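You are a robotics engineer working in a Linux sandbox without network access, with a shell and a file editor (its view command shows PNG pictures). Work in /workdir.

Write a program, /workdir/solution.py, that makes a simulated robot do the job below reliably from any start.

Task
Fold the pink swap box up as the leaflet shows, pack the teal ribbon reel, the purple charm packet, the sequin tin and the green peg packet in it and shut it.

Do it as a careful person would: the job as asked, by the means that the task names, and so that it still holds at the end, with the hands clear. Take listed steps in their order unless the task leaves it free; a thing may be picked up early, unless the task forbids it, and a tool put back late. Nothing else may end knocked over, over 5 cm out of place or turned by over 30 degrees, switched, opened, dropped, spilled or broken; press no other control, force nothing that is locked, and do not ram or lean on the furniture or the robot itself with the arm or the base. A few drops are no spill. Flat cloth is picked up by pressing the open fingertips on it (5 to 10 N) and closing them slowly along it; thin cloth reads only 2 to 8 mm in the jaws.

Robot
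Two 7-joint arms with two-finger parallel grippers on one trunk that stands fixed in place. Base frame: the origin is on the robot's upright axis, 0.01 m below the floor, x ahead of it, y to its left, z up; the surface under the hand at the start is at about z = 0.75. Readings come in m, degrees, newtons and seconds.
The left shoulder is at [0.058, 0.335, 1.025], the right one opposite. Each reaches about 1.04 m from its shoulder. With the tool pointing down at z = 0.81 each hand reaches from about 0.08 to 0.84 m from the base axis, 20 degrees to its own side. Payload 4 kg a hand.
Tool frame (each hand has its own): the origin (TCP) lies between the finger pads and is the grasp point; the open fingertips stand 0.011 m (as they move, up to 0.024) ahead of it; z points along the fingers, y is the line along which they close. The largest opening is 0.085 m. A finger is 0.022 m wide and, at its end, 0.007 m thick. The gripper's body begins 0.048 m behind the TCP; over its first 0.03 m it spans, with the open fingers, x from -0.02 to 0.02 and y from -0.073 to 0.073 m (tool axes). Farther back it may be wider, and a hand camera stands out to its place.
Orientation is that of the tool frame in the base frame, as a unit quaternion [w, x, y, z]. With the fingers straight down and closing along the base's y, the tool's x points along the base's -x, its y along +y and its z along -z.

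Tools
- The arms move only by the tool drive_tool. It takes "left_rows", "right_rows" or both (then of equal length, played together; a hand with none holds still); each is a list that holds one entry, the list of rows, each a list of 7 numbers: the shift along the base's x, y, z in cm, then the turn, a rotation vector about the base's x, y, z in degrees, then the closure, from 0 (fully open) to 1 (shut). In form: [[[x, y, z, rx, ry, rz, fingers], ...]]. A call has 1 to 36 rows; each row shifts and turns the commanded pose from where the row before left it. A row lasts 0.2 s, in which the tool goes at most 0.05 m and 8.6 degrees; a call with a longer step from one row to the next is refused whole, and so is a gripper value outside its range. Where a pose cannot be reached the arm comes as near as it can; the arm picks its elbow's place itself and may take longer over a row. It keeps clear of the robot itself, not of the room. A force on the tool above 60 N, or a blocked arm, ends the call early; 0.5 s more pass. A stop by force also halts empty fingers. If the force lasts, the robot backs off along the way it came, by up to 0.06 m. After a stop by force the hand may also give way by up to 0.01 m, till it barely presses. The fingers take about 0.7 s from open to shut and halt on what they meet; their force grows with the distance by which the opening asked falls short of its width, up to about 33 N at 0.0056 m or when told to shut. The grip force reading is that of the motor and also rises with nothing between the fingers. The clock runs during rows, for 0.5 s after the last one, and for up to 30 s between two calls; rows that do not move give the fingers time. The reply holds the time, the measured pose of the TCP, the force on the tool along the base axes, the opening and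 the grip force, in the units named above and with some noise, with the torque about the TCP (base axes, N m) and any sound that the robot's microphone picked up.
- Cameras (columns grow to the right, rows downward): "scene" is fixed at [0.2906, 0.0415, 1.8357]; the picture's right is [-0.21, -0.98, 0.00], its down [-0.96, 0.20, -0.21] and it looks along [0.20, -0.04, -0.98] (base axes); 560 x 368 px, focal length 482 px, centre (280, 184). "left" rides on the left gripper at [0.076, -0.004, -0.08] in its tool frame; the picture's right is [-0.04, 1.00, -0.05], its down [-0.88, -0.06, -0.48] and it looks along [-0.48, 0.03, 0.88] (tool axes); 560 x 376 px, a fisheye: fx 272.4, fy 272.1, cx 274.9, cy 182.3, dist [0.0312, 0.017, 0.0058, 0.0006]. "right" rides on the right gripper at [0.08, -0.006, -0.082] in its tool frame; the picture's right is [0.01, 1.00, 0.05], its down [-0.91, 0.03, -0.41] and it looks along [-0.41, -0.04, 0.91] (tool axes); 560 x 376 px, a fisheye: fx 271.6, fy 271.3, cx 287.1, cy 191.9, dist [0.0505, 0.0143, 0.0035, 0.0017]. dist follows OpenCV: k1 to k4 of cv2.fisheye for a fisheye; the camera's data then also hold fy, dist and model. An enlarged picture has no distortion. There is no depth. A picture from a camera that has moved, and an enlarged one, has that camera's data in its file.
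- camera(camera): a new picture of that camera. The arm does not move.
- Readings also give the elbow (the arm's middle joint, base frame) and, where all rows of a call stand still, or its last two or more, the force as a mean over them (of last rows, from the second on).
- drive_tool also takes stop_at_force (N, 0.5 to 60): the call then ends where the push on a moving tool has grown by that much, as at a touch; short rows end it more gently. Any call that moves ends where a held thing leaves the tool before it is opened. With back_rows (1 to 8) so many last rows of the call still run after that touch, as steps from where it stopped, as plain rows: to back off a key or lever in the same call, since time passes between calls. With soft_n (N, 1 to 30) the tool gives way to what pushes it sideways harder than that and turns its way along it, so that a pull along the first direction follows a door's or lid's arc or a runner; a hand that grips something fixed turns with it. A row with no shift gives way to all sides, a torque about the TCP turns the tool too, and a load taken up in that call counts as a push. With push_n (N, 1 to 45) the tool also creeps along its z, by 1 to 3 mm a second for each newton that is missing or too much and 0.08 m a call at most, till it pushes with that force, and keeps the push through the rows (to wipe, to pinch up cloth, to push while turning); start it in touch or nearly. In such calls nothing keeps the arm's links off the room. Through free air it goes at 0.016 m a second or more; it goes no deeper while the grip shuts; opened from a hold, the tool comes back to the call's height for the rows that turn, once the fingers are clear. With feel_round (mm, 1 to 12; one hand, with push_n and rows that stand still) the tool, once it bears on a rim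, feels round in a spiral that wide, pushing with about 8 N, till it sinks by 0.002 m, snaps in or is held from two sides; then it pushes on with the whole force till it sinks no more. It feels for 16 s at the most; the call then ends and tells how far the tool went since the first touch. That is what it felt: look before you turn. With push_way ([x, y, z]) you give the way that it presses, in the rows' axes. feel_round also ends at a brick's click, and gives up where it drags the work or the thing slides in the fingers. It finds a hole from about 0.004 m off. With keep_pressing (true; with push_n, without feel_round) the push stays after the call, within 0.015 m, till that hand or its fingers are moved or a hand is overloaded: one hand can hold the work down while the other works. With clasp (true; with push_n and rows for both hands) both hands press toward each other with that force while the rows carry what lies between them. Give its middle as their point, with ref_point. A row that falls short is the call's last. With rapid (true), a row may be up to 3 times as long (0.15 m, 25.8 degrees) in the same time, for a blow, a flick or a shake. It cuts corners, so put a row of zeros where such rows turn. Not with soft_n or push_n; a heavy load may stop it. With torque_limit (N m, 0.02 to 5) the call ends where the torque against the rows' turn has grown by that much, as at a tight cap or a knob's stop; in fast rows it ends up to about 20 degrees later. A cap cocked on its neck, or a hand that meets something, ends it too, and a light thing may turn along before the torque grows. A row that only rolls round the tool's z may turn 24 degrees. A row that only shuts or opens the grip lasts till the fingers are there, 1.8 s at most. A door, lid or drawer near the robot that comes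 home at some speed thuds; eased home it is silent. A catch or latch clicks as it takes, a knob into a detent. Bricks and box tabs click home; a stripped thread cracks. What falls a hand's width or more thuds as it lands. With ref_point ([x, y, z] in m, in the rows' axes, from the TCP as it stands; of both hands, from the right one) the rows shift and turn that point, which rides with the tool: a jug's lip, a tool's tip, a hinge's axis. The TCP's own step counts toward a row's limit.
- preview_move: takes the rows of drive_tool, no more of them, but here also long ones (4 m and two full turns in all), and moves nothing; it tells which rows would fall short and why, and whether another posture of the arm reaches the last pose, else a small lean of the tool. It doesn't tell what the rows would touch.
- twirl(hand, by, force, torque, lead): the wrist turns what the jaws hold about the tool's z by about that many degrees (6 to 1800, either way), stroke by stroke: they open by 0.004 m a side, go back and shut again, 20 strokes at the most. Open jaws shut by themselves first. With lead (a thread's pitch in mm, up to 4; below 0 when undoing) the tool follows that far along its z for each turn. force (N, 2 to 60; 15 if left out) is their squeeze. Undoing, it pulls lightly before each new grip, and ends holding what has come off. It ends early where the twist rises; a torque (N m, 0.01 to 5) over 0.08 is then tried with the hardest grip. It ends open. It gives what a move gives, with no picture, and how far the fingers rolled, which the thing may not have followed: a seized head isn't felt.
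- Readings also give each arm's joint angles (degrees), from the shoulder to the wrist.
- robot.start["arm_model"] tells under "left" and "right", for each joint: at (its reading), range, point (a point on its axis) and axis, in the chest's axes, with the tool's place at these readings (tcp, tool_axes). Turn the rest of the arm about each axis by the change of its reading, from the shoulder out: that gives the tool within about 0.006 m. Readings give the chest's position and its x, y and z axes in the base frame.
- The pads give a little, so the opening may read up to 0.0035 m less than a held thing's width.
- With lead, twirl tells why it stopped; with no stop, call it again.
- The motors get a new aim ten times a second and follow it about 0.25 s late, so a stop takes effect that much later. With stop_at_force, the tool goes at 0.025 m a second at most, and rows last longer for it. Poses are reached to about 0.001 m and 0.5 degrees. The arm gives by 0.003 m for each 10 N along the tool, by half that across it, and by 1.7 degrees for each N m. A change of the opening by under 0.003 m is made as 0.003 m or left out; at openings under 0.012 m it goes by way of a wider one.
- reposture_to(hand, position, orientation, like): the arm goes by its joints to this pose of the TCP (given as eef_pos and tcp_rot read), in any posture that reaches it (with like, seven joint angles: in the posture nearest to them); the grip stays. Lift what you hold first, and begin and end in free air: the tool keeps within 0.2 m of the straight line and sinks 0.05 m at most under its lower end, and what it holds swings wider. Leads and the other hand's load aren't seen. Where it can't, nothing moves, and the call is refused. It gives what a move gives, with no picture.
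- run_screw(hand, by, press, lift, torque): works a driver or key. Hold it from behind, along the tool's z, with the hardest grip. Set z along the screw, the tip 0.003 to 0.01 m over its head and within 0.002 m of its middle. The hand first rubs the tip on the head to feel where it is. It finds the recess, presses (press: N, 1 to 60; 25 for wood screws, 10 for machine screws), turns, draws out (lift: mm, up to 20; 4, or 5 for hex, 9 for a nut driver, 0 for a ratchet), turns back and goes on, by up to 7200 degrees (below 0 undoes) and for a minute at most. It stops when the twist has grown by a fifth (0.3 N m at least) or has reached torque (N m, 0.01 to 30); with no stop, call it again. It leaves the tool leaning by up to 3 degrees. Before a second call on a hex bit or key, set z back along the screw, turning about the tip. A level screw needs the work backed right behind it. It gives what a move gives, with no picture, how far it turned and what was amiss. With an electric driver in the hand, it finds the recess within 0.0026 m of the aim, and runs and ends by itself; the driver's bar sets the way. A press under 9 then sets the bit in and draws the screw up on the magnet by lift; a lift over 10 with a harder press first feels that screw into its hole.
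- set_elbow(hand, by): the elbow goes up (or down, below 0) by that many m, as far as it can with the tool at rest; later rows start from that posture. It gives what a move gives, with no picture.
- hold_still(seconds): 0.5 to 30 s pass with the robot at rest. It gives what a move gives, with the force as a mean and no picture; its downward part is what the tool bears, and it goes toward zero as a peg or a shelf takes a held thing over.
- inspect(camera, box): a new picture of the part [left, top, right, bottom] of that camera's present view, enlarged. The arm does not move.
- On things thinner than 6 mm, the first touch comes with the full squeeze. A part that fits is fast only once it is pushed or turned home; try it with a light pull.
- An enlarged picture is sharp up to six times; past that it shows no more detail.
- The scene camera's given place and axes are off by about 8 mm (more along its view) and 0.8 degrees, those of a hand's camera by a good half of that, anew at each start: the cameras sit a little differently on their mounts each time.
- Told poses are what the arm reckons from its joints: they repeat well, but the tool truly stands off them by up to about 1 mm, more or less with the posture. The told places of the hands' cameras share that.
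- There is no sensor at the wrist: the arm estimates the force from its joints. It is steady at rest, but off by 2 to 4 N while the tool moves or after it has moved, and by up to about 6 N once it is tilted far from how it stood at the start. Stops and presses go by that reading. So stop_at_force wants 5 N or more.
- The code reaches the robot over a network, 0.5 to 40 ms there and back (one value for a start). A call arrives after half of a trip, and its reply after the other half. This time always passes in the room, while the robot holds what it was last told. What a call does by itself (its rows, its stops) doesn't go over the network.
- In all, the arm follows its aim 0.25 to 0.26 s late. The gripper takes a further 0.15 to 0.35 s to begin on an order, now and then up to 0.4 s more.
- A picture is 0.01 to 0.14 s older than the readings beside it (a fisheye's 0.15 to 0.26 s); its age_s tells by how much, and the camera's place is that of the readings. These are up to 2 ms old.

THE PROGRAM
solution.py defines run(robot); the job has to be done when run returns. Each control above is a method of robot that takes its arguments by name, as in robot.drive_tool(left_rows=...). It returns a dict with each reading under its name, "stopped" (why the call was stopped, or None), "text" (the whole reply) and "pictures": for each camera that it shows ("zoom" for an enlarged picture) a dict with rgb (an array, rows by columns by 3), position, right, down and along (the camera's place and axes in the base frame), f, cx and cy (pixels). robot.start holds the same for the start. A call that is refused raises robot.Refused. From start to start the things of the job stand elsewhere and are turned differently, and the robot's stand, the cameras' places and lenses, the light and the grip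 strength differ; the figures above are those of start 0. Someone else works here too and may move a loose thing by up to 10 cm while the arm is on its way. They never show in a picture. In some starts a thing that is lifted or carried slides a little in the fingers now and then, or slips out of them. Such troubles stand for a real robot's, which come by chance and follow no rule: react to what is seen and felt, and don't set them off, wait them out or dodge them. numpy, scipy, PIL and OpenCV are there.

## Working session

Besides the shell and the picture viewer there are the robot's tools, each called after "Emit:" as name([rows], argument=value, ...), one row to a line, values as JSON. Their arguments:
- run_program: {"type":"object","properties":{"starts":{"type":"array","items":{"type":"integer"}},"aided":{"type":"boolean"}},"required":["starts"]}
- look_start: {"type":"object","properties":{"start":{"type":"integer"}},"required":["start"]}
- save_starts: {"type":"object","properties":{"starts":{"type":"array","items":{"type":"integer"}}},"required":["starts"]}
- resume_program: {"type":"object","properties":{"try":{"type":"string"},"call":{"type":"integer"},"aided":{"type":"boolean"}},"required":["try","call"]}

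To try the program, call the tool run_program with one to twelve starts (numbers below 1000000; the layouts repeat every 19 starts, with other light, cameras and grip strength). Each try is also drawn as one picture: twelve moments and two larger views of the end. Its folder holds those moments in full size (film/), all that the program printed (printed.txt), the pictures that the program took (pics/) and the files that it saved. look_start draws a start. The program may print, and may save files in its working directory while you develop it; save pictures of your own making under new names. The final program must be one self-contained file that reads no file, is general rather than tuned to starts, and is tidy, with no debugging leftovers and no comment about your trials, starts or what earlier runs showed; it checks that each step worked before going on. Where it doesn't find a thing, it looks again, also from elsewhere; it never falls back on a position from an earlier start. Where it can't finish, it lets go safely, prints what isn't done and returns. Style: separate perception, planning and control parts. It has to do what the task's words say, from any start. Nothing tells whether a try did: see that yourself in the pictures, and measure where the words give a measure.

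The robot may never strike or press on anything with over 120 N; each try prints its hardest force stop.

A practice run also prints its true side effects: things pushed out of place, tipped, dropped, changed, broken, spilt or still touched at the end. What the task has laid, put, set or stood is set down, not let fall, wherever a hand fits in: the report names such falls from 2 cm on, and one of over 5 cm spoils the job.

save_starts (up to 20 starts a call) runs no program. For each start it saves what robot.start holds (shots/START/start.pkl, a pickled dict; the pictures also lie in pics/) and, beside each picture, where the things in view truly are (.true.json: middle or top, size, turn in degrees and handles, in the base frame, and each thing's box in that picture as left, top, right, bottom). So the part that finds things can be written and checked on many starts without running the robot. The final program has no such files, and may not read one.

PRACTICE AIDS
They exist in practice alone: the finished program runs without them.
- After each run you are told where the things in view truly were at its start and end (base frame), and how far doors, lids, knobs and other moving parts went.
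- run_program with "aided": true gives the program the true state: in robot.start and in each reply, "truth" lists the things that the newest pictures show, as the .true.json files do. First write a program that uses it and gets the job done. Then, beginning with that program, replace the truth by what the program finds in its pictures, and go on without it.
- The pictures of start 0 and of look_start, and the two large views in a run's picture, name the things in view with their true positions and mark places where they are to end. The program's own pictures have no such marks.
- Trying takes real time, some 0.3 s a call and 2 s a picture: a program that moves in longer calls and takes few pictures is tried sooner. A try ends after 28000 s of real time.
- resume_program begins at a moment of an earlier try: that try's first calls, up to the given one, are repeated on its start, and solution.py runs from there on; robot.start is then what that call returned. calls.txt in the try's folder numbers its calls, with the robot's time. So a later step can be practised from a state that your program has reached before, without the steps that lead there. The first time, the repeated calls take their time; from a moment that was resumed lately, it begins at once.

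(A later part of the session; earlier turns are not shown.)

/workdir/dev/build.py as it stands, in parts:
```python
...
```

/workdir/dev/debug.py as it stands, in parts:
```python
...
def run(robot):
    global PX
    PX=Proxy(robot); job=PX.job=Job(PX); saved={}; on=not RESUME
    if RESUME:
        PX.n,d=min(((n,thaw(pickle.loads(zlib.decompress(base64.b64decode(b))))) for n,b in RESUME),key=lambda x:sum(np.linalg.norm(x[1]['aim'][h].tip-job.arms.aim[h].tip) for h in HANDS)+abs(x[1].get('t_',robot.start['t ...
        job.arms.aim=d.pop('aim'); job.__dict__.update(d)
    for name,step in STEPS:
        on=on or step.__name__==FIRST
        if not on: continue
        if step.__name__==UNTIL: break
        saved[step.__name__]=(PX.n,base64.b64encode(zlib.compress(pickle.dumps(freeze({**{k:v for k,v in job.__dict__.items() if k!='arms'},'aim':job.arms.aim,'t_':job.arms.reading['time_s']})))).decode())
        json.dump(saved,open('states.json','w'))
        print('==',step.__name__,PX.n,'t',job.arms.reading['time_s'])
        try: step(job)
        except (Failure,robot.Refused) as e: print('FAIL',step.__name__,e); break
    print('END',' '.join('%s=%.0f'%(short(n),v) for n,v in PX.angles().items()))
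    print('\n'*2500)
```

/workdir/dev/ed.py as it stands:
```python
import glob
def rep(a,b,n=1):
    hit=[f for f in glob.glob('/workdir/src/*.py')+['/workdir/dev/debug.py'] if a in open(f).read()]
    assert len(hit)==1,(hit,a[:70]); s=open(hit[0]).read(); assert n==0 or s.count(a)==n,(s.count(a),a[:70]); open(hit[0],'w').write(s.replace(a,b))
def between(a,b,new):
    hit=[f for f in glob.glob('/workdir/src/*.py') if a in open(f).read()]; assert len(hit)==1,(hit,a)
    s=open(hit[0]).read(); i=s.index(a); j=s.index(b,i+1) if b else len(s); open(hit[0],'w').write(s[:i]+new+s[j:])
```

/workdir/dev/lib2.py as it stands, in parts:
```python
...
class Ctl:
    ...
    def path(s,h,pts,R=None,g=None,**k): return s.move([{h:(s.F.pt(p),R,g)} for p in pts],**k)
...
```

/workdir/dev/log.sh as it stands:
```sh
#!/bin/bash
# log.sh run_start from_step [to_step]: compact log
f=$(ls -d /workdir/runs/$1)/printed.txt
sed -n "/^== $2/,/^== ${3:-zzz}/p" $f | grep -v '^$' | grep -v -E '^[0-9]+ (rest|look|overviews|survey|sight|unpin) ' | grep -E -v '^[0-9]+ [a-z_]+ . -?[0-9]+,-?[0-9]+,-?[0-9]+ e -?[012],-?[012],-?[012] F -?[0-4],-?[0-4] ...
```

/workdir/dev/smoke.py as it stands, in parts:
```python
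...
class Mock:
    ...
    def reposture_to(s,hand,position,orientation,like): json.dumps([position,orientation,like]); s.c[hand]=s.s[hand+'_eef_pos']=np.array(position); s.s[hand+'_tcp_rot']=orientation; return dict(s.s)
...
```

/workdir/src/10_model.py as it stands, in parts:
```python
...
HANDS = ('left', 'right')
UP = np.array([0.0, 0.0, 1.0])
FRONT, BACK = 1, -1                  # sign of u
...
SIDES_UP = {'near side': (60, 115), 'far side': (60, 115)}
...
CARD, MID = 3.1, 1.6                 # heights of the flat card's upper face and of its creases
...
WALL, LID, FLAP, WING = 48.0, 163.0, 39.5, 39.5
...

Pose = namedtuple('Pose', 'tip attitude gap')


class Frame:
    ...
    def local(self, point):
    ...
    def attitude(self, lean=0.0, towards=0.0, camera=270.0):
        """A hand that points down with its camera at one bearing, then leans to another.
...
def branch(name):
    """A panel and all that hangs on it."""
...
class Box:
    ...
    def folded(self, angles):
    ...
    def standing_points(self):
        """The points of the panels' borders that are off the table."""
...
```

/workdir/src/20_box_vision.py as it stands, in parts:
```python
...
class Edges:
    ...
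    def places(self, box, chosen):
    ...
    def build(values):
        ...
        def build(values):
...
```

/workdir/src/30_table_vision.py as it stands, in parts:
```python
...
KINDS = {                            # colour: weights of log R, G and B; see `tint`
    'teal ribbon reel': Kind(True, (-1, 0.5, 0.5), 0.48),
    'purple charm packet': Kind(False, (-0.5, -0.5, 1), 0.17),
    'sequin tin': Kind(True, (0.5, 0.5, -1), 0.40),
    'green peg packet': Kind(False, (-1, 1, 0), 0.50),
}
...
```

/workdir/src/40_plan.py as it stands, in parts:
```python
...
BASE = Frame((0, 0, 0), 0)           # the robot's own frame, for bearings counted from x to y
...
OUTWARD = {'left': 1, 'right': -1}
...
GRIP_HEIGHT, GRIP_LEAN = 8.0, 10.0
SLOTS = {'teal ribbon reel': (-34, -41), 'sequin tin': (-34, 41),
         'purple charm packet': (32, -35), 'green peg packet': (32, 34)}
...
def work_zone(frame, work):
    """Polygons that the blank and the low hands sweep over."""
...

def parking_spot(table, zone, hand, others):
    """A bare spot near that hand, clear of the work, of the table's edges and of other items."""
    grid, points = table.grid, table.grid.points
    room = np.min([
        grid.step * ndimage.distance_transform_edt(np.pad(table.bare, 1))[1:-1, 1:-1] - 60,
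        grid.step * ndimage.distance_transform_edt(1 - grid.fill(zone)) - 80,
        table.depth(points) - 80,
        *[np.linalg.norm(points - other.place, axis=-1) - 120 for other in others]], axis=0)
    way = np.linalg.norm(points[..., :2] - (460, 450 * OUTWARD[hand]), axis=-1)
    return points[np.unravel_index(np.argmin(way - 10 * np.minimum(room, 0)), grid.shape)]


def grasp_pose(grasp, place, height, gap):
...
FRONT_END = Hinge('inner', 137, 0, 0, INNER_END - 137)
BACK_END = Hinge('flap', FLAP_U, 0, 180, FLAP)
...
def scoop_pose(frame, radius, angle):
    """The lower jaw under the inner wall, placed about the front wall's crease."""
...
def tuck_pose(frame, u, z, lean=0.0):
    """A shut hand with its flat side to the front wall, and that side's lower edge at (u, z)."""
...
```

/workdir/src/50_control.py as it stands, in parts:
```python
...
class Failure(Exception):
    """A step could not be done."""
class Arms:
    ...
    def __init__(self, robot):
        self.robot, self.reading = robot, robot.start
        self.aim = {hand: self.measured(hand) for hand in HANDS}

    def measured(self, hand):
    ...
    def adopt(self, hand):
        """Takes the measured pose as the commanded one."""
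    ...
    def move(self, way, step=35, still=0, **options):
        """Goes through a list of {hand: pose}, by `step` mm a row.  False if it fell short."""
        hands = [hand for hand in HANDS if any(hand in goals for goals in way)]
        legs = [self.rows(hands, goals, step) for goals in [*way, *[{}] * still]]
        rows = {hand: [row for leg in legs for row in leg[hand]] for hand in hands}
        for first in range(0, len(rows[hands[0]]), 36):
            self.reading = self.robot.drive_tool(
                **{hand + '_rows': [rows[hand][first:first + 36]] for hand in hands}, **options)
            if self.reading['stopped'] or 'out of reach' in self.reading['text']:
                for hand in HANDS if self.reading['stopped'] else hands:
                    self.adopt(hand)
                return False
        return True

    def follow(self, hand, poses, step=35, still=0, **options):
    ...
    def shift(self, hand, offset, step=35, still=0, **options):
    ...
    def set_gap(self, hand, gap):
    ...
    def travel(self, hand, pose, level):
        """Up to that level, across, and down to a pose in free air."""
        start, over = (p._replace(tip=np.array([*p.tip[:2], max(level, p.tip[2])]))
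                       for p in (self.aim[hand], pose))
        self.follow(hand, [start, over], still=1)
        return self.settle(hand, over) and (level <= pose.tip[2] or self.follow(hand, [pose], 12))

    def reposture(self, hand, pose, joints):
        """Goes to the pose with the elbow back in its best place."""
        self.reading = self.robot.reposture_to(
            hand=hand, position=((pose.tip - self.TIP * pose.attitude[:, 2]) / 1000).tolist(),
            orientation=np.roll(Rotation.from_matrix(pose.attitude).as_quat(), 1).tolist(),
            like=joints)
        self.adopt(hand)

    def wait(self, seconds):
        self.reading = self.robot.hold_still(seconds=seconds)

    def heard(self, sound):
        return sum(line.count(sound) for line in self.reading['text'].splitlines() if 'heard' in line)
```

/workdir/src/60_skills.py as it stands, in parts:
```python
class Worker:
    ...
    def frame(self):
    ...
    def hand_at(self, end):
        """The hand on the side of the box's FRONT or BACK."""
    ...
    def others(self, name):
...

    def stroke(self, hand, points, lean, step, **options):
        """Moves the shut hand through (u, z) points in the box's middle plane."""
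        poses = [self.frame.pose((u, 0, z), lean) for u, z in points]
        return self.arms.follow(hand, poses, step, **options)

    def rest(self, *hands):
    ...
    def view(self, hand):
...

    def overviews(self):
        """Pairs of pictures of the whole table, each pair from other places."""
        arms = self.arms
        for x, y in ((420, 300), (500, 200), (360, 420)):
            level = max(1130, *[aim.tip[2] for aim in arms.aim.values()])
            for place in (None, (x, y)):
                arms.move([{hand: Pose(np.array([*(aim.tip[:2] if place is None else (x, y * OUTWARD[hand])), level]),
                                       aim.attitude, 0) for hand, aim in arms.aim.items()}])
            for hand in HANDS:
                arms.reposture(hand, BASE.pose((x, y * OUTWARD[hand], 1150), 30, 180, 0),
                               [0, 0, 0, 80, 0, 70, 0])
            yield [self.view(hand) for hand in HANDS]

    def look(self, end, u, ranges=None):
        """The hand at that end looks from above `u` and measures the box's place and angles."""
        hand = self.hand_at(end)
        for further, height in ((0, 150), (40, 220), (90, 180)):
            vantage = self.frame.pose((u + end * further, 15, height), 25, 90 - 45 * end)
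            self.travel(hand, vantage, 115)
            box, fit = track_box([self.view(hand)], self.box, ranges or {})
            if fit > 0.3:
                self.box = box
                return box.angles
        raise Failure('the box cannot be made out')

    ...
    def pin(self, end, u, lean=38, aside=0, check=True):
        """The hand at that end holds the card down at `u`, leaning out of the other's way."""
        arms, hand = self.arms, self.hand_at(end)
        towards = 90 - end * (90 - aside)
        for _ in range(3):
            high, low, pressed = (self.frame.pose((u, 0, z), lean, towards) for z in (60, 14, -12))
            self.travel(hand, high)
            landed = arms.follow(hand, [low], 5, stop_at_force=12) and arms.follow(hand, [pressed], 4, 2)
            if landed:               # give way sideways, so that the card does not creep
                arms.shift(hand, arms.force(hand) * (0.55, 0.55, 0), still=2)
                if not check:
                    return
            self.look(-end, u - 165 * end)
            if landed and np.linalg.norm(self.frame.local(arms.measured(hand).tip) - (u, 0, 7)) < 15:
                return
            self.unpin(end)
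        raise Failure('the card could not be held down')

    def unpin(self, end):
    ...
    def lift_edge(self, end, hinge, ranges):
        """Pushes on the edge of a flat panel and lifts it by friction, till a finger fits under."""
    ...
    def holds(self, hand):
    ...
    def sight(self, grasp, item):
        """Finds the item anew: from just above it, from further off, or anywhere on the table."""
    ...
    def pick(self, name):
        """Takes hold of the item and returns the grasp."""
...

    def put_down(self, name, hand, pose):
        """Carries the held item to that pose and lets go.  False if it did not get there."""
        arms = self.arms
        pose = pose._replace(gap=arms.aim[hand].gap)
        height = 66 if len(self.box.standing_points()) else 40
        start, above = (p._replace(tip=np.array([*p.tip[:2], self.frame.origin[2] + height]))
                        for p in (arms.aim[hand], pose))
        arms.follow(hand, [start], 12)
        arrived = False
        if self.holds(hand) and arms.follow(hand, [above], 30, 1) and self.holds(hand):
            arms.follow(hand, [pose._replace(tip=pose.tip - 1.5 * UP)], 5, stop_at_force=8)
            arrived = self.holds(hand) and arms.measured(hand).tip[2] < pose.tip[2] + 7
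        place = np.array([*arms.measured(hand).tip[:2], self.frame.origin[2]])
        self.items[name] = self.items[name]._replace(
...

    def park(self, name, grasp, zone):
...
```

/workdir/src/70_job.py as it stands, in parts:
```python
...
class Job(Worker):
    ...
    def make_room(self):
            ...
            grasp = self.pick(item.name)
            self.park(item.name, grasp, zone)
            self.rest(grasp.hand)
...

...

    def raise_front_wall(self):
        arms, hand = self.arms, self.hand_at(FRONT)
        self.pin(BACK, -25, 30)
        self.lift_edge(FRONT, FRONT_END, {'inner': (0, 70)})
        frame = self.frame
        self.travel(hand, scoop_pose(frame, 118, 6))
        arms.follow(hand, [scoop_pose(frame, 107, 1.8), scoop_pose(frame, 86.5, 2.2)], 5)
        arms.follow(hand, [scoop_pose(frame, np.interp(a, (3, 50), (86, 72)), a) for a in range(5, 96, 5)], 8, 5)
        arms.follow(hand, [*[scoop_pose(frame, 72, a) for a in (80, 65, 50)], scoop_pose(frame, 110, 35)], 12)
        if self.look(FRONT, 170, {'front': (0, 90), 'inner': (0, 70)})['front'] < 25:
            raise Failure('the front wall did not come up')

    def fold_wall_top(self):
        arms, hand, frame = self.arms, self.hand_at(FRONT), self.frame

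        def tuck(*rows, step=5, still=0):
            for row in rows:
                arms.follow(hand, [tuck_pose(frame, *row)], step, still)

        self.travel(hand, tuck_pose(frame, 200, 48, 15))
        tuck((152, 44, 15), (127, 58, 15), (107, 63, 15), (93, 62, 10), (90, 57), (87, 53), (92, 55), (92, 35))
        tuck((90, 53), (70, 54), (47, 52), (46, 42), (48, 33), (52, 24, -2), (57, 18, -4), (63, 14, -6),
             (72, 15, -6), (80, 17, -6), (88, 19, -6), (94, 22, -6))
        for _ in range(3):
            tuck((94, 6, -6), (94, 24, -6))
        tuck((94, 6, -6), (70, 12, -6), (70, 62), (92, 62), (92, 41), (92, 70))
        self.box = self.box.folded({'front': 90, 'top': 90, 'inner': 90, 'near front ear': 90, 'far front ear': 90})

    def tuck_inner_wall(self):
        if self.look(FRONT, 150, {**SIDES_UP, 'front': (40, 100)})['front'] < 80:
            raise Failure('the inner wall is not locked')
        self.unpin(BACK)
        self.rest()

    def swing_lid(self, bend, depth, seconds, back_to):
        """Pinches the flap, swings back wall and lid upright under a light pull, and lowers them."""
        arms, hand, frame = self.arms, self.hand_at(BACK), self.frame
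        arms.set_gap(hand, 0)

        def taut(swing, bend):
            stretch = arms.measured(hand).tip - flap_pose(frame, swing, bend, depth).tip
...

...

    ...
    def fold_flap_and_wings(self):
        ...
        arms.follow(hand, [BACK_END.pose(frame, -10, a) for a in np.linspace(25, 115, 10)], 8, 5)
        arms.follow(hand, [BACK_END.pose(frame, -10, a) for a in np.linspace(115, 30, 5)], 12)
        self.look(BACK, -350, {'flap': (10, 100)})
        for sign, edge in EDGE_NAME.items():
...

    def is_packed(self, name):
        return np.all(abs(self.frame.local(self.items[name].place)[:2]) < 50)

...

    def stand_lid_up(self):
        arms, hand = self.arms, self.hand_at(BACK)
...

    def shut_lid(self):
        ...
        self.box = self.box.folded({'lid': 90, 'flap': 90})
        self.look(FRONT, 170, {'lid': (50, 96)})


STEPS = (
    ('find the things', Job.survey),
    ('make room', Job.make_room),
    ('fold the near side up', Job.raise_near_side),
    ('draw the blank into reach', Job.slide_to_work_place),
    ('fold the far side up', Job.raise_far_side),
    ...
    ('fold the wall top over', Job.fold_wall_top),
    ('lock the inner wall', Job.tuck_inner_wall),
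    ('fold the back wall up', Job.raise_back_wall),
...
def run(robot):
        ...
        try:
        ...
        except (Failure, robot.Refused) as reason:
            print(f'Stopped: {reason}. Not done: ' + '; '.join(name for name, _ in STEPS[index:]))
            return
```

```bash
cd /workdir
cat > /tmp/e.py <<'E'
import sys; sys.path.insert(0,'/workdir/dev')
from ed import *
between("        tuck((90, 53), (70, 54)","        self.box = self.box.folded({'front': 90",'''        tuck((90, 53), (70, 54), (45, 52), (43, 42), (44, 32), (47, 22, -2), (49, 14, -4), (51, 7, -6),
             (58, 6, -6), (65, 6, -6), (72, 7, -6), (78, 8, -6), (84, 9, -6), (90, 10, -6))
        for _ in range(2):
            tuck((90, -2, -6), (90, 14, -6))
        tuck((90, -2, -6), (72, 6, -6), (70, 62), (92, 62), (92, 41), (92, 70))
''')
E
python3 /tmp/e.py && python3 dev/build.py dev raise_back_wall '049_*' fold_wall_top && python3 dev/smoke.py 1
```

```text
049_start3 resume at call 230
049_start4 resume at call 180
049_start8 resume at call 181
0 ok
```

Emit:
resume_program(try="049_start4", call=180, aided=true)

```text
start 4: the program ran to its end; ended at 455 s after 42 calls; force stops 0; side effects: none; picture: runs/051_start4/film.png
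truly, at the start (base frame, m): pink swap box middle [0.403, 0.144, 0.74], turned 176.0 degrees; teal ribbon reel middle [0.498, -0.17, 0.748], turned 130.0 degrees; pink swap box inside top [0.403, 0.143, 0.742], turned 176.0 degrees; purple charm packet middle [0.349, 0.444, 0.748], turned -146.0 degrees; sequin tin middle [0.609, 0.437, 0.749], turned -64.0 degrees; green peg packet middle [0.589, -0.348, 0.748], turned 144.0 degrees; pink swap box inner wall middle [0.416, 0.309, 0.74], turned to 0.0 degrees (shut 90.0, open 0.0); pink swap box left lid wing middle [0.482, -0.082, 0.74], turned to 0.0 degrees (shut 90.0, open 0.0); pink swap box wall top middle [0.414, 0.282, 0.74], turned to -0.0 degrees (shut 90.0, open 0.0); pink swap box lid middle [0.387, -0.071, 0.74], turned to 0.0 degrees (shut 90.0, open 0.0); pink swap box left front ear middle [0.517, 0.249, 0.74], turned to -0.0 degrees (shut 90.0, open 0.0); pink swap box front wall middle [0.412, 0.255, 0.74], turned to -0.0 degrees (shut 90.0, open 0.0); pink swap box lid flap middle [0.38, -0.172, 0.74], turned to 0.0 degrees (shut 90.0, open 0.0); pink swap box left back ear middle [0.5, 0.027, 0.74], turned to 0.0 degrees (shut 90.0, open 0.0); pink swap box back wall middle [0.395, 0.034, 0.74], turned to -0.0 degrees (shut 90.0, open 0.0); pink swap box right lid wing middle [0.292, -0.067, 0.74], turned to 0.0 degrees (shut 90.0, open 0.0)
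truly, at the end (base frame, m): pink swap box middle [0.424, 0.039, 0.74], turned -178.0 degrees; teal ribbon reel middle [0.458, -0.453, 0.748], turned 109.0 degrees; pink swap box inside top [0.424, 0.037, 0.742], turned -178.0 degrees; purple charm packet middle [0.349, 0.444, 0.748], turned -146.0 degrees; sequin tin middle [0.609, 0.437, 0.749], turned -64.0 degrees; green peg packet middle [0.578, -0.46, 0.748], turned 180.0 degrees; pink swap box lid flap middle [0.434, -0.278, 0.74], turned to 0.0 degrees (shut 90.0, open 0.0); pink swap box lid middle [0.43, -0.177, 0.74], turned to -0.0 degrees (shut 90.0, open 0.0); pink swap box wall top middle [0.421, 0.122, 0.788], turned to 89.7 degrees (shut 90.0, open 0.0); pink swap box left lid wing middle [0.526, -0.178, 0.74], turned to 0.0 degrees (shut 90.0, open 0.0); pink swap box right lid wing middle [0.335, -0.184, 0.74], turned to 0.1 degrees (shut 90.0, open 0.0); pink swap box front wall middle [0.421, 0.125, 0.764], turned to 89.4 degrees (shut 90.0, open 0.0); pink swap box left front ear middle [0.473, 0.124, 0.764], turned to 89.6 degrees (shut 90.0, open 0.0); pink swap box inner wall middle [0.421, 0.118, 0.765], turned to 89.5 degrees (shut 90.0, open 0.0); pink swap box back wall middle [0.427, -0.072, 0.74], turned to -0.0 degrees (shut 90.0, open 0.0); pink swap box left back ear middle [0.481, -0.044, 0.764], turned to 86.9 degrees (shut 90.0, open 0.0)
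truly, parts that move: pink swap box inner wall turns from 90 (shut) to 0 (open) degrees: 0 at the start, 0 to 107 on the way, 89.5 at the end; pink swap box left lid wing turns from 90 (shut) to 0 (open) degrees: 0 at the start, 0 to 0 on the way, 0 at the end; pink swap box wall top turns from 90 (shut) to 0 (open) degrees: -0 at the start, -0 to 98.3 on the way, 89.7 at the end; pink swap box lid turns from 90 (shut) to 0 (open) degrees: 0 at the start, 0 to 0 on the way, -0 at the end; pink swap box left front ear turns from 90 (shut) to 0 (open) degrees: -0 at the start, -0 to 99 on the way, 89.6 at the end; pink swap box front wall turns from 90 (shut) to 0 (open) degrees: -0 at the start, -0 to 91.2 on the way, 89.4 at the end; pink swap box lid flap turns from 90 (shut) to 0 (open) degrees: 0 at the start, 0 to 0 on the way, 0 at the end; pink swap box left back ear turns from 90 (shut) to 0 (open) degrees: 0 at the start, 0 to 86.9 on the way, 86.9 at the end
```

```bash
cd /workdir && grep -v '^$' runs/051_start4/printed.txt | cut -c1-150 | tail -n +10
```

```text
189 fold_wall l 80,0,57 e -1,0,2 F 1,0,6  [-1 1 0 y0] inner=11 NFE=95 FFE=95 front=88 top=67
190 fold_wall l 79,0,51 e -2,0,16 F 3,6,36  [-1 1 0 y0] NS=90 FS=90 inner=4 NFE=91 FFE=92 top=96
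191 fold_wall l 79,0,53 e 0,0,0 F 1,0,3  [-1 1 0 y0] FFE=90 top=84
192 fold_wall l 59,1,54 e 0,1,0 F 3,1,3  [-1 1 0 y0] inner=6 front=90 top=80
193 fold_wall l 34,1,52 e 0,1,0 F 2,0,2  [-1 1 0 y0] top=83
194 fold_wall l 32,0,42 e 0,0,0 F 0,-1,4  [-1 1 0 y0] inner=10 top=94
195 fold_wall l 32,1,33 e -1,1,1 F 1,-2,6  [-1 1 0 y0] inner=17 top=98
196 fold_wall l 36,1,22 e 0,1,1 F 0,-1,6  [-1 1 0 y0] inner=33
197 fold_wall l 37,1,14 e -1,1,1 F -2,0,5  [-1 1 0 y0] inner=42
198 fold_wall l 37,0,10 e -3,0,4 F 0,0,12  [-1 1 0 y0] 
199 fold_wall l 45,0,4 e -2,0,0 F -3,-3,4  [-1 1 0 y0] inner=54 front=88
200 fold_wall l 47,1,4 e -7,1,-1 F -10,-2,-1  [1 1 0 y0] inner=56
201 fold_wall l 52,1,4 e -10,1,-2 F -15,-1,-3  [4 2 0 y0] inner=58 top=96
202 fold_wall l 55,1,4 e -12,1,-3 F -17,-1,-7  [7 2 0 y0] inner=63 top=92
203 fold_wall l 64,2,4 e -10,2,-4 F -16,-2,-9  [7 2 0 y0] inner=101 top=64
204 fold_wall l 75,2,6 e -4,2,-2 F -8,-2,-3  [7 2 0 y0] inner=107 front=90 top=73
   > heard: click, click
205 fold_wall l 75,1,4 e -5,1,7 F -5,2,19  [7 2 0 y0] inner=100 top=81
206 fold_wall l 75,2,10 e -4,2,-3 F -7,-3,-6  [7 2 0 y0] 
207 fold_wall l 74,0,4 e -5,0,7 F -4,0,18  [7 2 0 y0] 
208 fold_wall l 75,1,9 e -4,1,-4 F -8,-2,-7  [7 2 0 y0] 
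209 fold_wall l 74,0,4 e -5,0,7 F -3,2,19  [7 2 0 y0] 
210 fold_wall l 63,1,4 e 2,1,-1 F 6,0,5  [6 2 0 y0] inner=97
211 fold_wall l 59,1,62 e 0,1,0 F 2,-2,0  [6 2 0 y0] 
212 fold_wall l 81,1,61 e 0,1,-1 F 1,-2,2  [6 2 0 y0] 
213 fold_wall l 80,0,51 e -1,0,10 F 2,2,23  [6 2 0 y0] inner=90 top=90
214 fold_wall l 80,0,70 e -1,0,0 F 2,-1,0  [5 2 0 y0] 
== tuck_inner_wall 214 t 439.3
215 look l 150,16,149 e 0,1,-1 F 0,-2,0  [5 2 0 y0] 
216 LOOK fit 0.50 [0 3 0 y0] moved 4 NS 90/90 FS 93/90 front 92/89
217 unpin r -35,4,16 e 0,-1,0 F -1,0,-1  [-6 4 0 y0] 
218 unpin r -35,4,71 e 0,-1,0 F -1,0,-3  [-6 4 0 y0] 
219 rest l 325,-23,229 e 0,0,-1 F 0,-1,1  [-6 4 0 y0] 
220 rest l 325,-24,230 e 0,0,0 F 1,-2,-1  [-6 4 0 y0] 
221 rest r -416,1,229 e -1,-1,-1 F -1,1,-3  [-6 4 0 y0] 
222 rest r -415,2,230 e 0,0,0 F -3,2,-2  [-6 4 0 y0] 
END FBE=87 NBE=85 back=-0 NS=90 FS=90 inner=90 NFE=90 FFE=90 front=89 top=90 flap=0 lid=-0 FW=0 NW=0
```

```bash
cd /workdir
dev/log.sh 049_start8 raise_back_wall pack | cut -c1-160; dev/log.sh 049_start8 stand_lid_up | cut -c1-160
```

```text
== raise_back_wall 216 t 442.8
220 pin r -30,1,4 e 0,1,16 F 4,6,29  [2 0 0 y0] 
221 pin r -30,1,4 e -2,-3,16 F 0,1,28  [2 0 0 y0] 
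223 LOOK fit 0.62 [1 1 0 y0] moved 2 
226 lift_edge l -342,-1,0 e -10,-1,3 F -15,2,7  [1 1 0 y0] 
227 lift_edge l -341,-1,0 e -13,-1,3 F -19,2,7  [1 1 0 y0] 
228 lift_edge l -323,-1,34 e -4,-1,0 F -5,1,4  [1 1 0 y0] flap=58
229 lift_edge l -353,0,27 e 0,0,-1 F 1,0,0  [1 1 0 y0] flap=25
231 LOOK fit 0.56 [-3 0 0 y0] moved 4 flap 10/25
233 lift_edge l -350,-1,9 e -1,-1,-1 F 0,0,1  [-3 0 0 y0] inner=106
234 lift_edge l -346,-2,0 e -15,-2,3 F -23,2,12  [0 -1 0 y0] 
235 lift_edge l -346,-2,0 e -15,-2,3 F -23,2,12  [0 -1 0 y0] 
236 lift_edge l -321,-1,32 e -2,-1,-1 F -4,1,0  [0 -1 0 y0] lid=5 flap=68
237 lift_edge l -352,-1,26 e 0,-1,-2 F 1,0,1  [0 -1 0 y0] flap=32
239 LOOK fit 0.57 [-1 0 0 y0] moved 1 flap 28/32
243 raise_bac l -309,0,16 e 0,0,0 F 0,3,0 g36.0/0  [-1 0 0 y0] lid=0
244 swing_lid l -309,1,15 e 0,1,0 F 0,2,0 g2.7/30  [-1 0 0 y0] flap=47
245 swing_lid l -310,1,17 e 8,1,1 F 12,1,-1 g3.2/30  [-2 1 0 y0] flap=45
246 swing_lid l -68,1,231 e 0,1,-3 F -3,0,-22 g2.7/30  [-4 1 2 y0 t1] flap=17 back=90 NBE=90 FBE=90
247 swing_lid   [-4 1 2 y0 t1] 
248 swing_lid l -314,0,23 e -2,0,6 F 2,3,2 g3.2/29  [-5 1 0 y0] lid=-2 flap=46 back=4 NBE=86 FBE=86
== fold_flap_and_wings 248 t 511.1
251 pin r -190,1,70 e 0,1,0 F -3,0,-1  [-4 1 1 y0] inner=64 FS=87
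253 pin r -191,1,15 e -1,1,1 F -3,0,0  [-4 1 1 y0] NFE=87
254 pin r -191,0,5 e -1,0,17 F 6,4,24  [-5 1 7 y0 t4] lid=2
255 pin r -191,0,6 e -5,-2,18 F 0,1,22  [-5 1 7 y0 t4] 
256 fold_flap l -313,0,19 e -1,0,3 F 1,1,-2 g30.0/0  [-5 1 7 y0 t4] lid=0 flap=34
257 fold_flap l -337,1,46 e 1,1,0 F 1,1,0 g30.0/0  [-5 1 7 y0 t4] flap=32
259 LOOK fit 0.39 [0 4 7 y-1 t4] moved 6 flap 28/32
262 fold_flap l -290,1,32 e 2,1,3 F 1,4,8  [0 4 7 y-1 t4] flap=117
263 fold_flap l -337,0,23 e -8,0,7 F -12,5,15  [0 4 7 y-1 t4] flap=43
265 LOOK fit 0.38 [0 4 7 y-1 t4] moved 1 flap 55/55
268 lift_edge l -213,124,-5 e -1,10,-2 F 1,15,0  [0 3 7 y-2 t4] NW=-5
269 lift_edge l -213,123,-5 e -1,12,-2 F 0,17,0  [0 3 7 y-2 t4] 
270 lift_edge l -213,108,31 e -1,6,-2 F -1,8,0  [0 3 7 y-2 t4] NW=52
271 lift_edge l -212,135,26 e 0,0,-1 F 0,-1,1  [0 3 7 y-2 t4] NW=22
273 LOOK fit 0.40 [0 2 7 y0 t4] moved 1 NW 30/22
276 fold_up l -234,64,11 e 1,2,1 F 0,2,5  [0 2 7 y0 t4] NW=161
277 fold_up   [0 2 7 y0 t4] 
278 fold_up l -234,107,23 e 1,1,0 F 0,0,0  [0 2 7 y0 t4] NW=97
280 LOOK fit 0.45 [-2 3 7 y0 t4] moved 2 NW 97/97
283 lift_edge l -212,-123,1 e 0,-8,4 F 1,-12,0  [-1 4 6 y0 t4] 
284 lift_edge l -213,-120,1 e -1,-10,4 F -1,-15,-1  [-2 6 6 y1 t4] 
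285 lift_edge l -211,-101,32 e 1,1,0 F 0,-1,0  [-2 6 6 y1 t4] FW=5
288 LOOK fit 0.41 [-1 5 6 y-1 t4] moved 1 FW 4/5
291 lift_edge l -212,-126,1 e 0,-11,4 F 1,-14,1  [-1 5 6 y-1 t4] 
292 lift_edge l -214,-122,3 e -2,-14,6 F 1,-19,1  [-1 5 7 y0 t4] FW=7
293 lift_edge l -214,-104,32 e -2,-2,-1 F -2,-4,-2  [-1 5 7 y0 t4] FW=58
294 lift_edge l -212,-134,27 e 0,1,0 F 2,1,-1  [-1 5 7 y0 t4] FW=26
296 LOOK fit 0.44 [0 3 7 y-1 t4] moved 2 FW 23/26
299 fold_up l -236,-63,13 e -1,-2,3 F -1,-4,4  [0 3 7 y-1 t4] FW=157
300 fold_up   [0 3 7 y-1 t4] 
301 fold_up l -234,-105,23 e 1,1,1 F 0,1,1  [0 3 7 y-1 t4] FW=95
303 LOOK fit 0.45 [0 3 7 y0 t4] moved 1 FW 96/95
== pack 309 t 649.2
== stand_lid_up 468 t 887.3
471 pin r -32,0,18 e -2,0,4 F -4,0,7  [-28 1 0 y0] inner=67 FFE=87 FS=90
472 pin r -32,-2,13 e -2,-2,25 F -1,11,47  [-28 1 0 y0] inner=78 top=45 FFE=91 front=52 NFE=91
473 pin r -32,-2,13 e -1,-9,25 F -4,1,45  [-28 1 0 y0] 
475 LOOK fit 0.39 [-22 2 0 y0] moved 6 
477 LOOK fit 0.54 [-1 0 0 y0] moved 22 back 2/5 lid 2/-1 flap 53/55
479 stand_lid l -340,0,58 e 0,0,1 F 1,1,0 g40.0/0  [-1 0 0 y0] FFE=89
481 swing_lid l -303,2,14 e 4,2,1 F 3,-1,0 g3.2/30  [-1 0 0 y0] lid=-2 flap=51
482 swing_lid l -303,2,14 e 11,2,2 F 13,-4,-1 g3.2/29  [-1 0 0 y0] 
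483 swing_lid l -71,1,225 e -1,1,0 F -2,2,-12 g2.7/29  [-1 0 4 y0 t2] flap=18 inner=71 back=89 FFE=87 NBE=90 NFE=88 FBE=90
484 swing_lid   [-1 -1 4 y0 t2] 
485 swing_lid l -222,1,173 e 4,1,2 F 8,-1,-10 g3.2/30  [-1 -1 1 y0 t1] lid=1 flap=40 NBE=88 FBE=87
486 stand_lid l -222,1,174 e 4,1,2 F 0,-2,-1 g30.0/1  [-1 0 0 y0] inner=73 top=50
488 stand_lid l -341,0,241 e -1,0,1 F 2,0,0  [-1 0 0 y0] back=39
493 LOOK fit 0.50 [0 2 0 y0] moved 2 back 37/39 lid 1/-0 flap 46/41
== shut_lid 493 t 943.5
495 shut_lid r 104,1,36 e 0,1,0 F -2,0,0  [-14 1 0 y0] inner=58 top=68 FFE=80 front=22 NFE=86
496 shut_lid r 92,0,35 e 0,0,1 F -1,-2,0  [-28 1 0 y0] inner=62 top=65 FFE=78 front=19
497 shut_lid l -145,0,12 e 0,0,0 F 0,2,1  [-28 1 0 y0] back=61 NFE=84
498 shut_lid l -100,-4,33 e -13,-4,0 F -18,0,4  [-12 -2 8 y0 t5] inner=50 top=78 back=90 FFE=92 front=29 NBE=90 NFE=90 FBE=90
499 shut_lid l -116,-2,38 e -12,-2,2 F -17,-2,4  [-10 -1 4 y1 t3] lid=56 inner=48 top=80 NBE=113 FBE=113
500 shut_lid r 136,1,36 e 1,1,0 F -4,-1,-2  [8 2 0 y0] lid=53 inner=62 top=54 FFE=81 front=31 NBE=91 NFE=84 FBE=91
501 shut_lid l -106,0,43 e 1,0,1 F -1,-1,2  [9 2 0 y0] lid=73 front=28
503 LOOK fit 0.41 [12 -1 0 y-1] moved 4 lid 74/73 flap 46/41
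504 shut_lid r 113,0,72 e 1,0,0 F 1,0,-3  [12 -2 0 y-1] flap=53 front=30
505 shut_lid r 77,0,66 e 1,0,0 F 0,0,-4  [12 -2 0 y-1] lid=71 flap=118 FFE=83 front=32
506 shut_lid l -105,-5,49 e -1,-1,4 F -2,0,6 r 83,0,61 e 1,0,0 F -2,0,-1  [12 -2 0 y-1] lid=77 flap=112 inner=67 FFE=81 front=25
507 shut_lid r 140,0,64 e 0,0,0 F -4,-1,-2  [12 -2 0 y-1] lid=81 flap=73 inner=53 top=42 FFE=62 front=7 NFE=62
509 shut_lid r 63,0,54 e -3,0,6 F -6,0,13  [12 -2 0 y-1] lid=91 flap=66 inner=83 top=25 FFE=60 front=0 NFE=60
511 shut_lid r 66,0,90 e 0,0,0 F -3,-1,-3  [12 -2 0 y-1] inner=63 top=41 back=88 front=6
517 LOOK fit 0.67 [2 0 0 y0] moved 10 lid 87/90
END lid=90 NW=97 flap=66 inner=63 FW=94 top=41 back=88 FFE=60 front=6 NBE=90 NFE=60 NS=89 FBE=90 FS=88
```

```bash
cd /workdir && cat > /tmp/e.py <<'E'
import sys; sys.path.insert(0,'/workdir/dev')
from ed import *
rep("""Pose = namedtuple('Pose', 'tip attitude gap')
""",'''class Pose(namedtuple('Pose', 'tip attitude gap')):
    """A hand's fingertips, its axes and its opening."""

    def at_level(self, z):
        return self._replace(tip=np.array([*self.tip[:2], z]))
''')
rep("""        start, over = (p._replace(tip=np.array([*p.tip[:2], max(level, p.tip[2])]))
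                       for p in (self.aim[hand], pose))
""","""        start, over = (p.at_level(max(level, p.tip[2])) for p in (self.aim[hand], pose))
""")
between("    def reposture(self","    def wait(",'''    def reposture(self, hand, pose, joints):
        """Goes to the pose, if it can with the elbow back in its best place."""
        try:
            self.reading = self.robot.reposture_to(
                hand=hand, position=((pose.tip - self.TIP * pose.attitude[:, 2]) / 1000).tolist(),
                orientation=np.roll(Rotation.from_matrix(pose.attitude).as_quat(), 1).tolist(),
                like=joints)
            self.adopt(hand)
        except self.robot.Refused:
            self.follow(hand, [pose])

''')
between("    def heard(self","",'')
rep("""        self.robot, self.reading = robot, robot.start
""","""        self.robot, self.reading, self.clicks = robot, robot.start, 0
""")
rep("""            if self.reading['stopped'] or 'out of reach'""","""            self.clicks += sum(line.count('click') for line in self.reading['text'].splitlines()
                               if 'heard' in line)
            if self.reading['stopped'] or 'out of reach'""")
between("    def overviews(self):","    def look(",'''    def overviews(self):
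        """Pairs of pictures of the whole table, each pair from other places."""
        arms = self.arms
        for x, y in ((420, 300), (500, 200), (360, 420)):
            goals = {hand: BASE.pose((x, y * OUTWARD[hand], 1150), 30, 180, 0) for hand in HANDS}
            arms.move([{hand: aim.at_level(1150) for hand, aim in arms.aim.items()},
                       {hand: Pose(goals[hand].tip, aim.attitude, 0) for hand, aim in arms.aim.items()}])
            for hand in HANDS:
                arms.reposture(hand, goals[hand], [0, 0, 0, 80, 0, 70, 0])
            yield [self.view(hand) for hand in HANDS]

''')
between("    def put_down(self","",'''    def carry(self, name, hand, pose):
        """Takes the held item to that pose, gently.  False if it slipped out or met something."""
        arms = self.arms
        pose = pose._replace(gap=arms.aim[hand].gap)
        level = self.frame.origin[2] + (66 if len(self.box.standing_points()) else 40)
        arrived = False
        if (arms.follow(hand, [arms.aim[hand].at_level(level)], 12) and self.holds(hand)
                and arms.follow(hand, [pose.at_level(level)], 30, 1) and self.holds(hand)):
            arms.follow(hand, [pose.at_level(pose.tip[2] - 1.5)], 5, stop_at_force=8)
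            arrived = self.holds(hand) and arms.measured(hand).tip[2] < pose.tip[2] + 10
        self.items[name] = self.items[name]._replace(
            place=arms.measured(hand).at_level(self.frame.origin[2]).tip,
            yaw=np.degrees(np.arctan2(*arms.aim[hand].attitude[1::-1, 0])))
        return arrived

    def release(self, hand):
        arms = self.arms
        arms.set_gap(hand, arms.measured(hand).gap + 8)
        arms.shift(hand, 55 * UP, 12)

    def put_down(self, name, hand, poses):
        """Sets the held item down at the first of these poses that is free.  False if it slipped."""
        for pose in poses:
            arrived = self.carry(name, hand, pose)
            if arrived or not self.holds(hand):
                self.release(hand)
                return arrived
        raise Failure(f'there is no room for the {name}')

    def parking_poses(self, name, grasp):
        """Poses that leave the item out of the way, turned so that it is easy to take again."""
        zone, taken = work_zone(self.frame, self.work), [item.place for item in self.others(name)]
        lengthwise = not KINDS[name].round and grasp.width == self.items[name].length
        turned = grasp._replace(bearing=45 * OUTWARD[grasp.hand] * lengthwise)
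        for _ in range(3):
            taken.append(parking_spot(self.table, zone, grasp.hand, taken))
            yield grasp_pose(turned, taken[-1], GRIP_HEIGHT, 0)

    def let_go(self):
        """Sets down what is held and takes both hands away."""
        arms = self.arms
        for hand in HANDS:
            if self.holds(hand):
                arms.follow(hand, [arms.aim[hand].at_level(self.frame.origin[2])], 5, stop_at_force=8)
            arms.set_gap(hand, arms.measured(hand).gap + 10)
            arms.shift(hand, -40 * arms.aim[hand].attitude[:, 2], 10)
        if self.box:
            self.rest()
''')
rep("def parking_spot(table, zone, hand, others):","def parking_spot(table, zone, hand, taken):")
rep("of the table's edges and of other items","of the table's edges and of taken places")
rep("points - other.place, axis=-1) - 120 for other in others]","points - place, axis=-1) - 120 for place in taken]")
rep("self.park(item.name, grasp, zone)","self.put_down(item.name, grasp.hand, self.parking_poses(item.name, grasp))")
between("    def raise_front_wall(self):","    def swing_lid(",'''    def raise_front_wall(self):
        arms, hand = self.arms, self.hand_at(FRONT)
        self.pin(BACK, -25, 30)
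        for _ in range(3):
            self.lift_edge(FRONT, FRONT_END, {'inner': (0, 70)})
            up = [(np.interp(angle, (3, 50), (86, 72)), angle) for angle in range(5, 96, 5)]
            self.travel(hand, scoop_pose(self.frame, 118, 6))
            self.trace(hand, scoop_pose, [(107, 1.8), (86.5, 2.2)], 5)
            self.trace(hand, scoop_pose, up, 8, still=5)
            self.trace(hand, scoop_pose, [(72, 80), (72, 65), (72, 50), (110, 35)], 12)
            if self.look(FRONT, 170, {'front': (0, 90), 'inner': (0, 70)})['front'] > 25:
                return
        raise Failure('the front wall did not come up')

    def fold_wall_top(self):
        """Pushes the front wall upright and presses its top flat on the ears."""
        arms, hand = self.arms, self.hand_at(FRONT)
        self.travel(hand, tuck_pose(self.frame, 200, 48, 15))
        self.trace(hand, tuck_pose, [(152, 44, 15), (127, 58, 15)], 5)
        for _ in range(3):
            self.trace(hand, tuck_pose, [(107, 63, 15), (93, 62, 10), (90, 57), (87, 53), (92, 55), (92, 35)], 5)
            if self.tip(hand)[2] < WALL + 5.5:
                return
            self.trace(hand, tuck_pose, [(92, 60)], 5)
        raise Failure('the wall top does not lie flat')

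    def lock_inner_wall(self):
        """Swings the inner wall down, then pushes on its foot till both tabs click into the floor."""
        arms, hand = self.arms, self.hand_at(FRONT)
        arms.clicks = 0
        arms.shift(self.hand_at(BACK), -7 * UP, 4)
        self.trace(hand, tuck_pose, [(90, 53), (45, 52), (43, 42), (44, 32), (47, 22, -2), (49, 14, -4)], 5)
        for reach in (92, 98, 104, 108):
            self.trace(hand, tuck_pose, [(52, 8, -6), (58, 6, -6), (65, 6, -6), (reach, 10, -6)], 4, still=2)
            for z in (-2, 14, -2):
                if arms.clicks < 2:
                    self.trace(hand, tuck_pose, [(reach, z, -6)], 4, still=1)
            foot = self.tip(hand)[0] + 11
            if arms.clicks >= 2:
                break
        self.trace(hand, tuck_pose, [(foot - 12, 7, -6), (foot - 14, 62), (foot + 12, 62)], 8)
        self.trace(hand, tuck_pose, [(foot + 12, 41)], 4, still=2)
        self.trace(hand, tuck_pose, [(foot + 12, 70)], 8)
        self.box = self.box.folded(dict.fromkeys([*branch('front'), 'near front ear', 'far front ear'], 90))
        if self.look(FRONT, 150, {**SIDES_UP, 'front': (40, 100)})['front'] < 80 or not arms.clicks:
            raise Failure('the inner wall is not locked')
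        self.unpin(BACK)
        self.rest()

''')
rep("Job.tuck_inner_wall","Job.lock_inner_wall")
rep("""        arms, hand = self.arms, self.hand_at(FRONT)
        self.pin(BACK, -25, 30)""","""        hand = self.hand_at(FRONT)
        self.pin(BACK, -25, 30)""")
rep("""        arms, hand = self.arms, self.hand_at(FRONT)
        self.travel(hand, tuck_pose(self.frame, 200""","""        hand = self.hand_at(FRONT)
        self.travel(hand, tuck_pose(self.frame, 200""")
rep("""    def stroke(self, hand""",'''    def tip(self, hand):
        return self.frame.local(self.arms.measured(hand).tip)

    def trace(self, hand, make_pose, rows, step, **options):
        """Moves the hand through the poses that `make_pose` gives for the box's frame and each row."""
        return self.arms.follow(hand, [make_pose(self.frame, *row) for row in rows], step, **options)

    def stroke(self, hand''')
rep("self.frame.local(arms.measured(hand).tip) - (u, 0, 7)","self.tip(hand) - (u, 0, 7)")
rep("""        arms.follow(hand, [BACK_END.pose(frame, -10, a) for a in np.linspace(115, 30, 5)], 12)
""","""        self.trace(hand, BACK_END.pose, [(-10, 95), (-10, 75), (-5, 50), (8, 30)], 12)
""")
between("    def is_packed(self","    def stand_lid_up(",'''    def is_inside(self, name):
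        return np.all(abs(self.frame.local(self.items[name].place)[:2]) < 62)

    def packing_poses(self, name, grasp):
        """The item's place in the box; should that be blocked, the same after a new look."""
        if grasp.lean == GRIP_LEAN and (KINDS[name].round or grasp.width == self.items[name].width):
            idle = FRONT if grasp.hand == self.hand_at(BACK) else BACK
            for _ in range(2):
                yield self.frame.pose((*SLOTS[name], CARD + GRIP_HEIGHT), GRIP_LEAN, 90)
                self.arms.shift(grasp.hand, 30 * UP, 12)
                self.look(idle, 220 * idle)
                self.rest(self.hand_at(idle))
        yield from self.parking_poses(name, grasp)

    def pack(self):
        for name in SLOTS:
            for _ in range(5):
                self.look(FRONT, 60)
                self.rest(self.hand_at(FRONT))
                grasp = self.pick(name)
                placed = self.put_down(name, grasp.hand, self.packing_poses(name, grasp))
                self.sight(grasp._replace(bearing=0), self.items[name])
                self.rest(grasp.hand)
                if placed and self.is_inside(name):
                    break
            else:
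                raise Failure(f'the {name} is not in the box')

''')
rep("""for name, _ in STEPS[index:]))
            return
""","""for name, _ in STEPS[index:]))
            job.let_go()
            return
""")
rep("""        self.look(FRONT, 170, {'lid': (50, 96)})
""","""        self.look(FRONT, 170, {'lid': (50, 96)})
        self.rest(front)
""")
rep("print('FAIL',step.__name__,e); break","print('FAIL',step.__name__,e); job.let_go(); break")
E
python3 /tmp/e.py && tail -5 src/50_control.py && python3 dev/build.py dev x && python3 dev/smoke.py 8
```

```text
            self.follow(hand, [pose])

    def wait(self, seconds):
        self.reading = self.robot.hold_still(seconds=seconds)

0 ok
1 ok
2 ok
3 ok
4 ok
5 ok
6 ['FAIL lock_inner_wall the inner wall is not locked']
7 ['FAIL raise_far_side the box cannot be made out']
```

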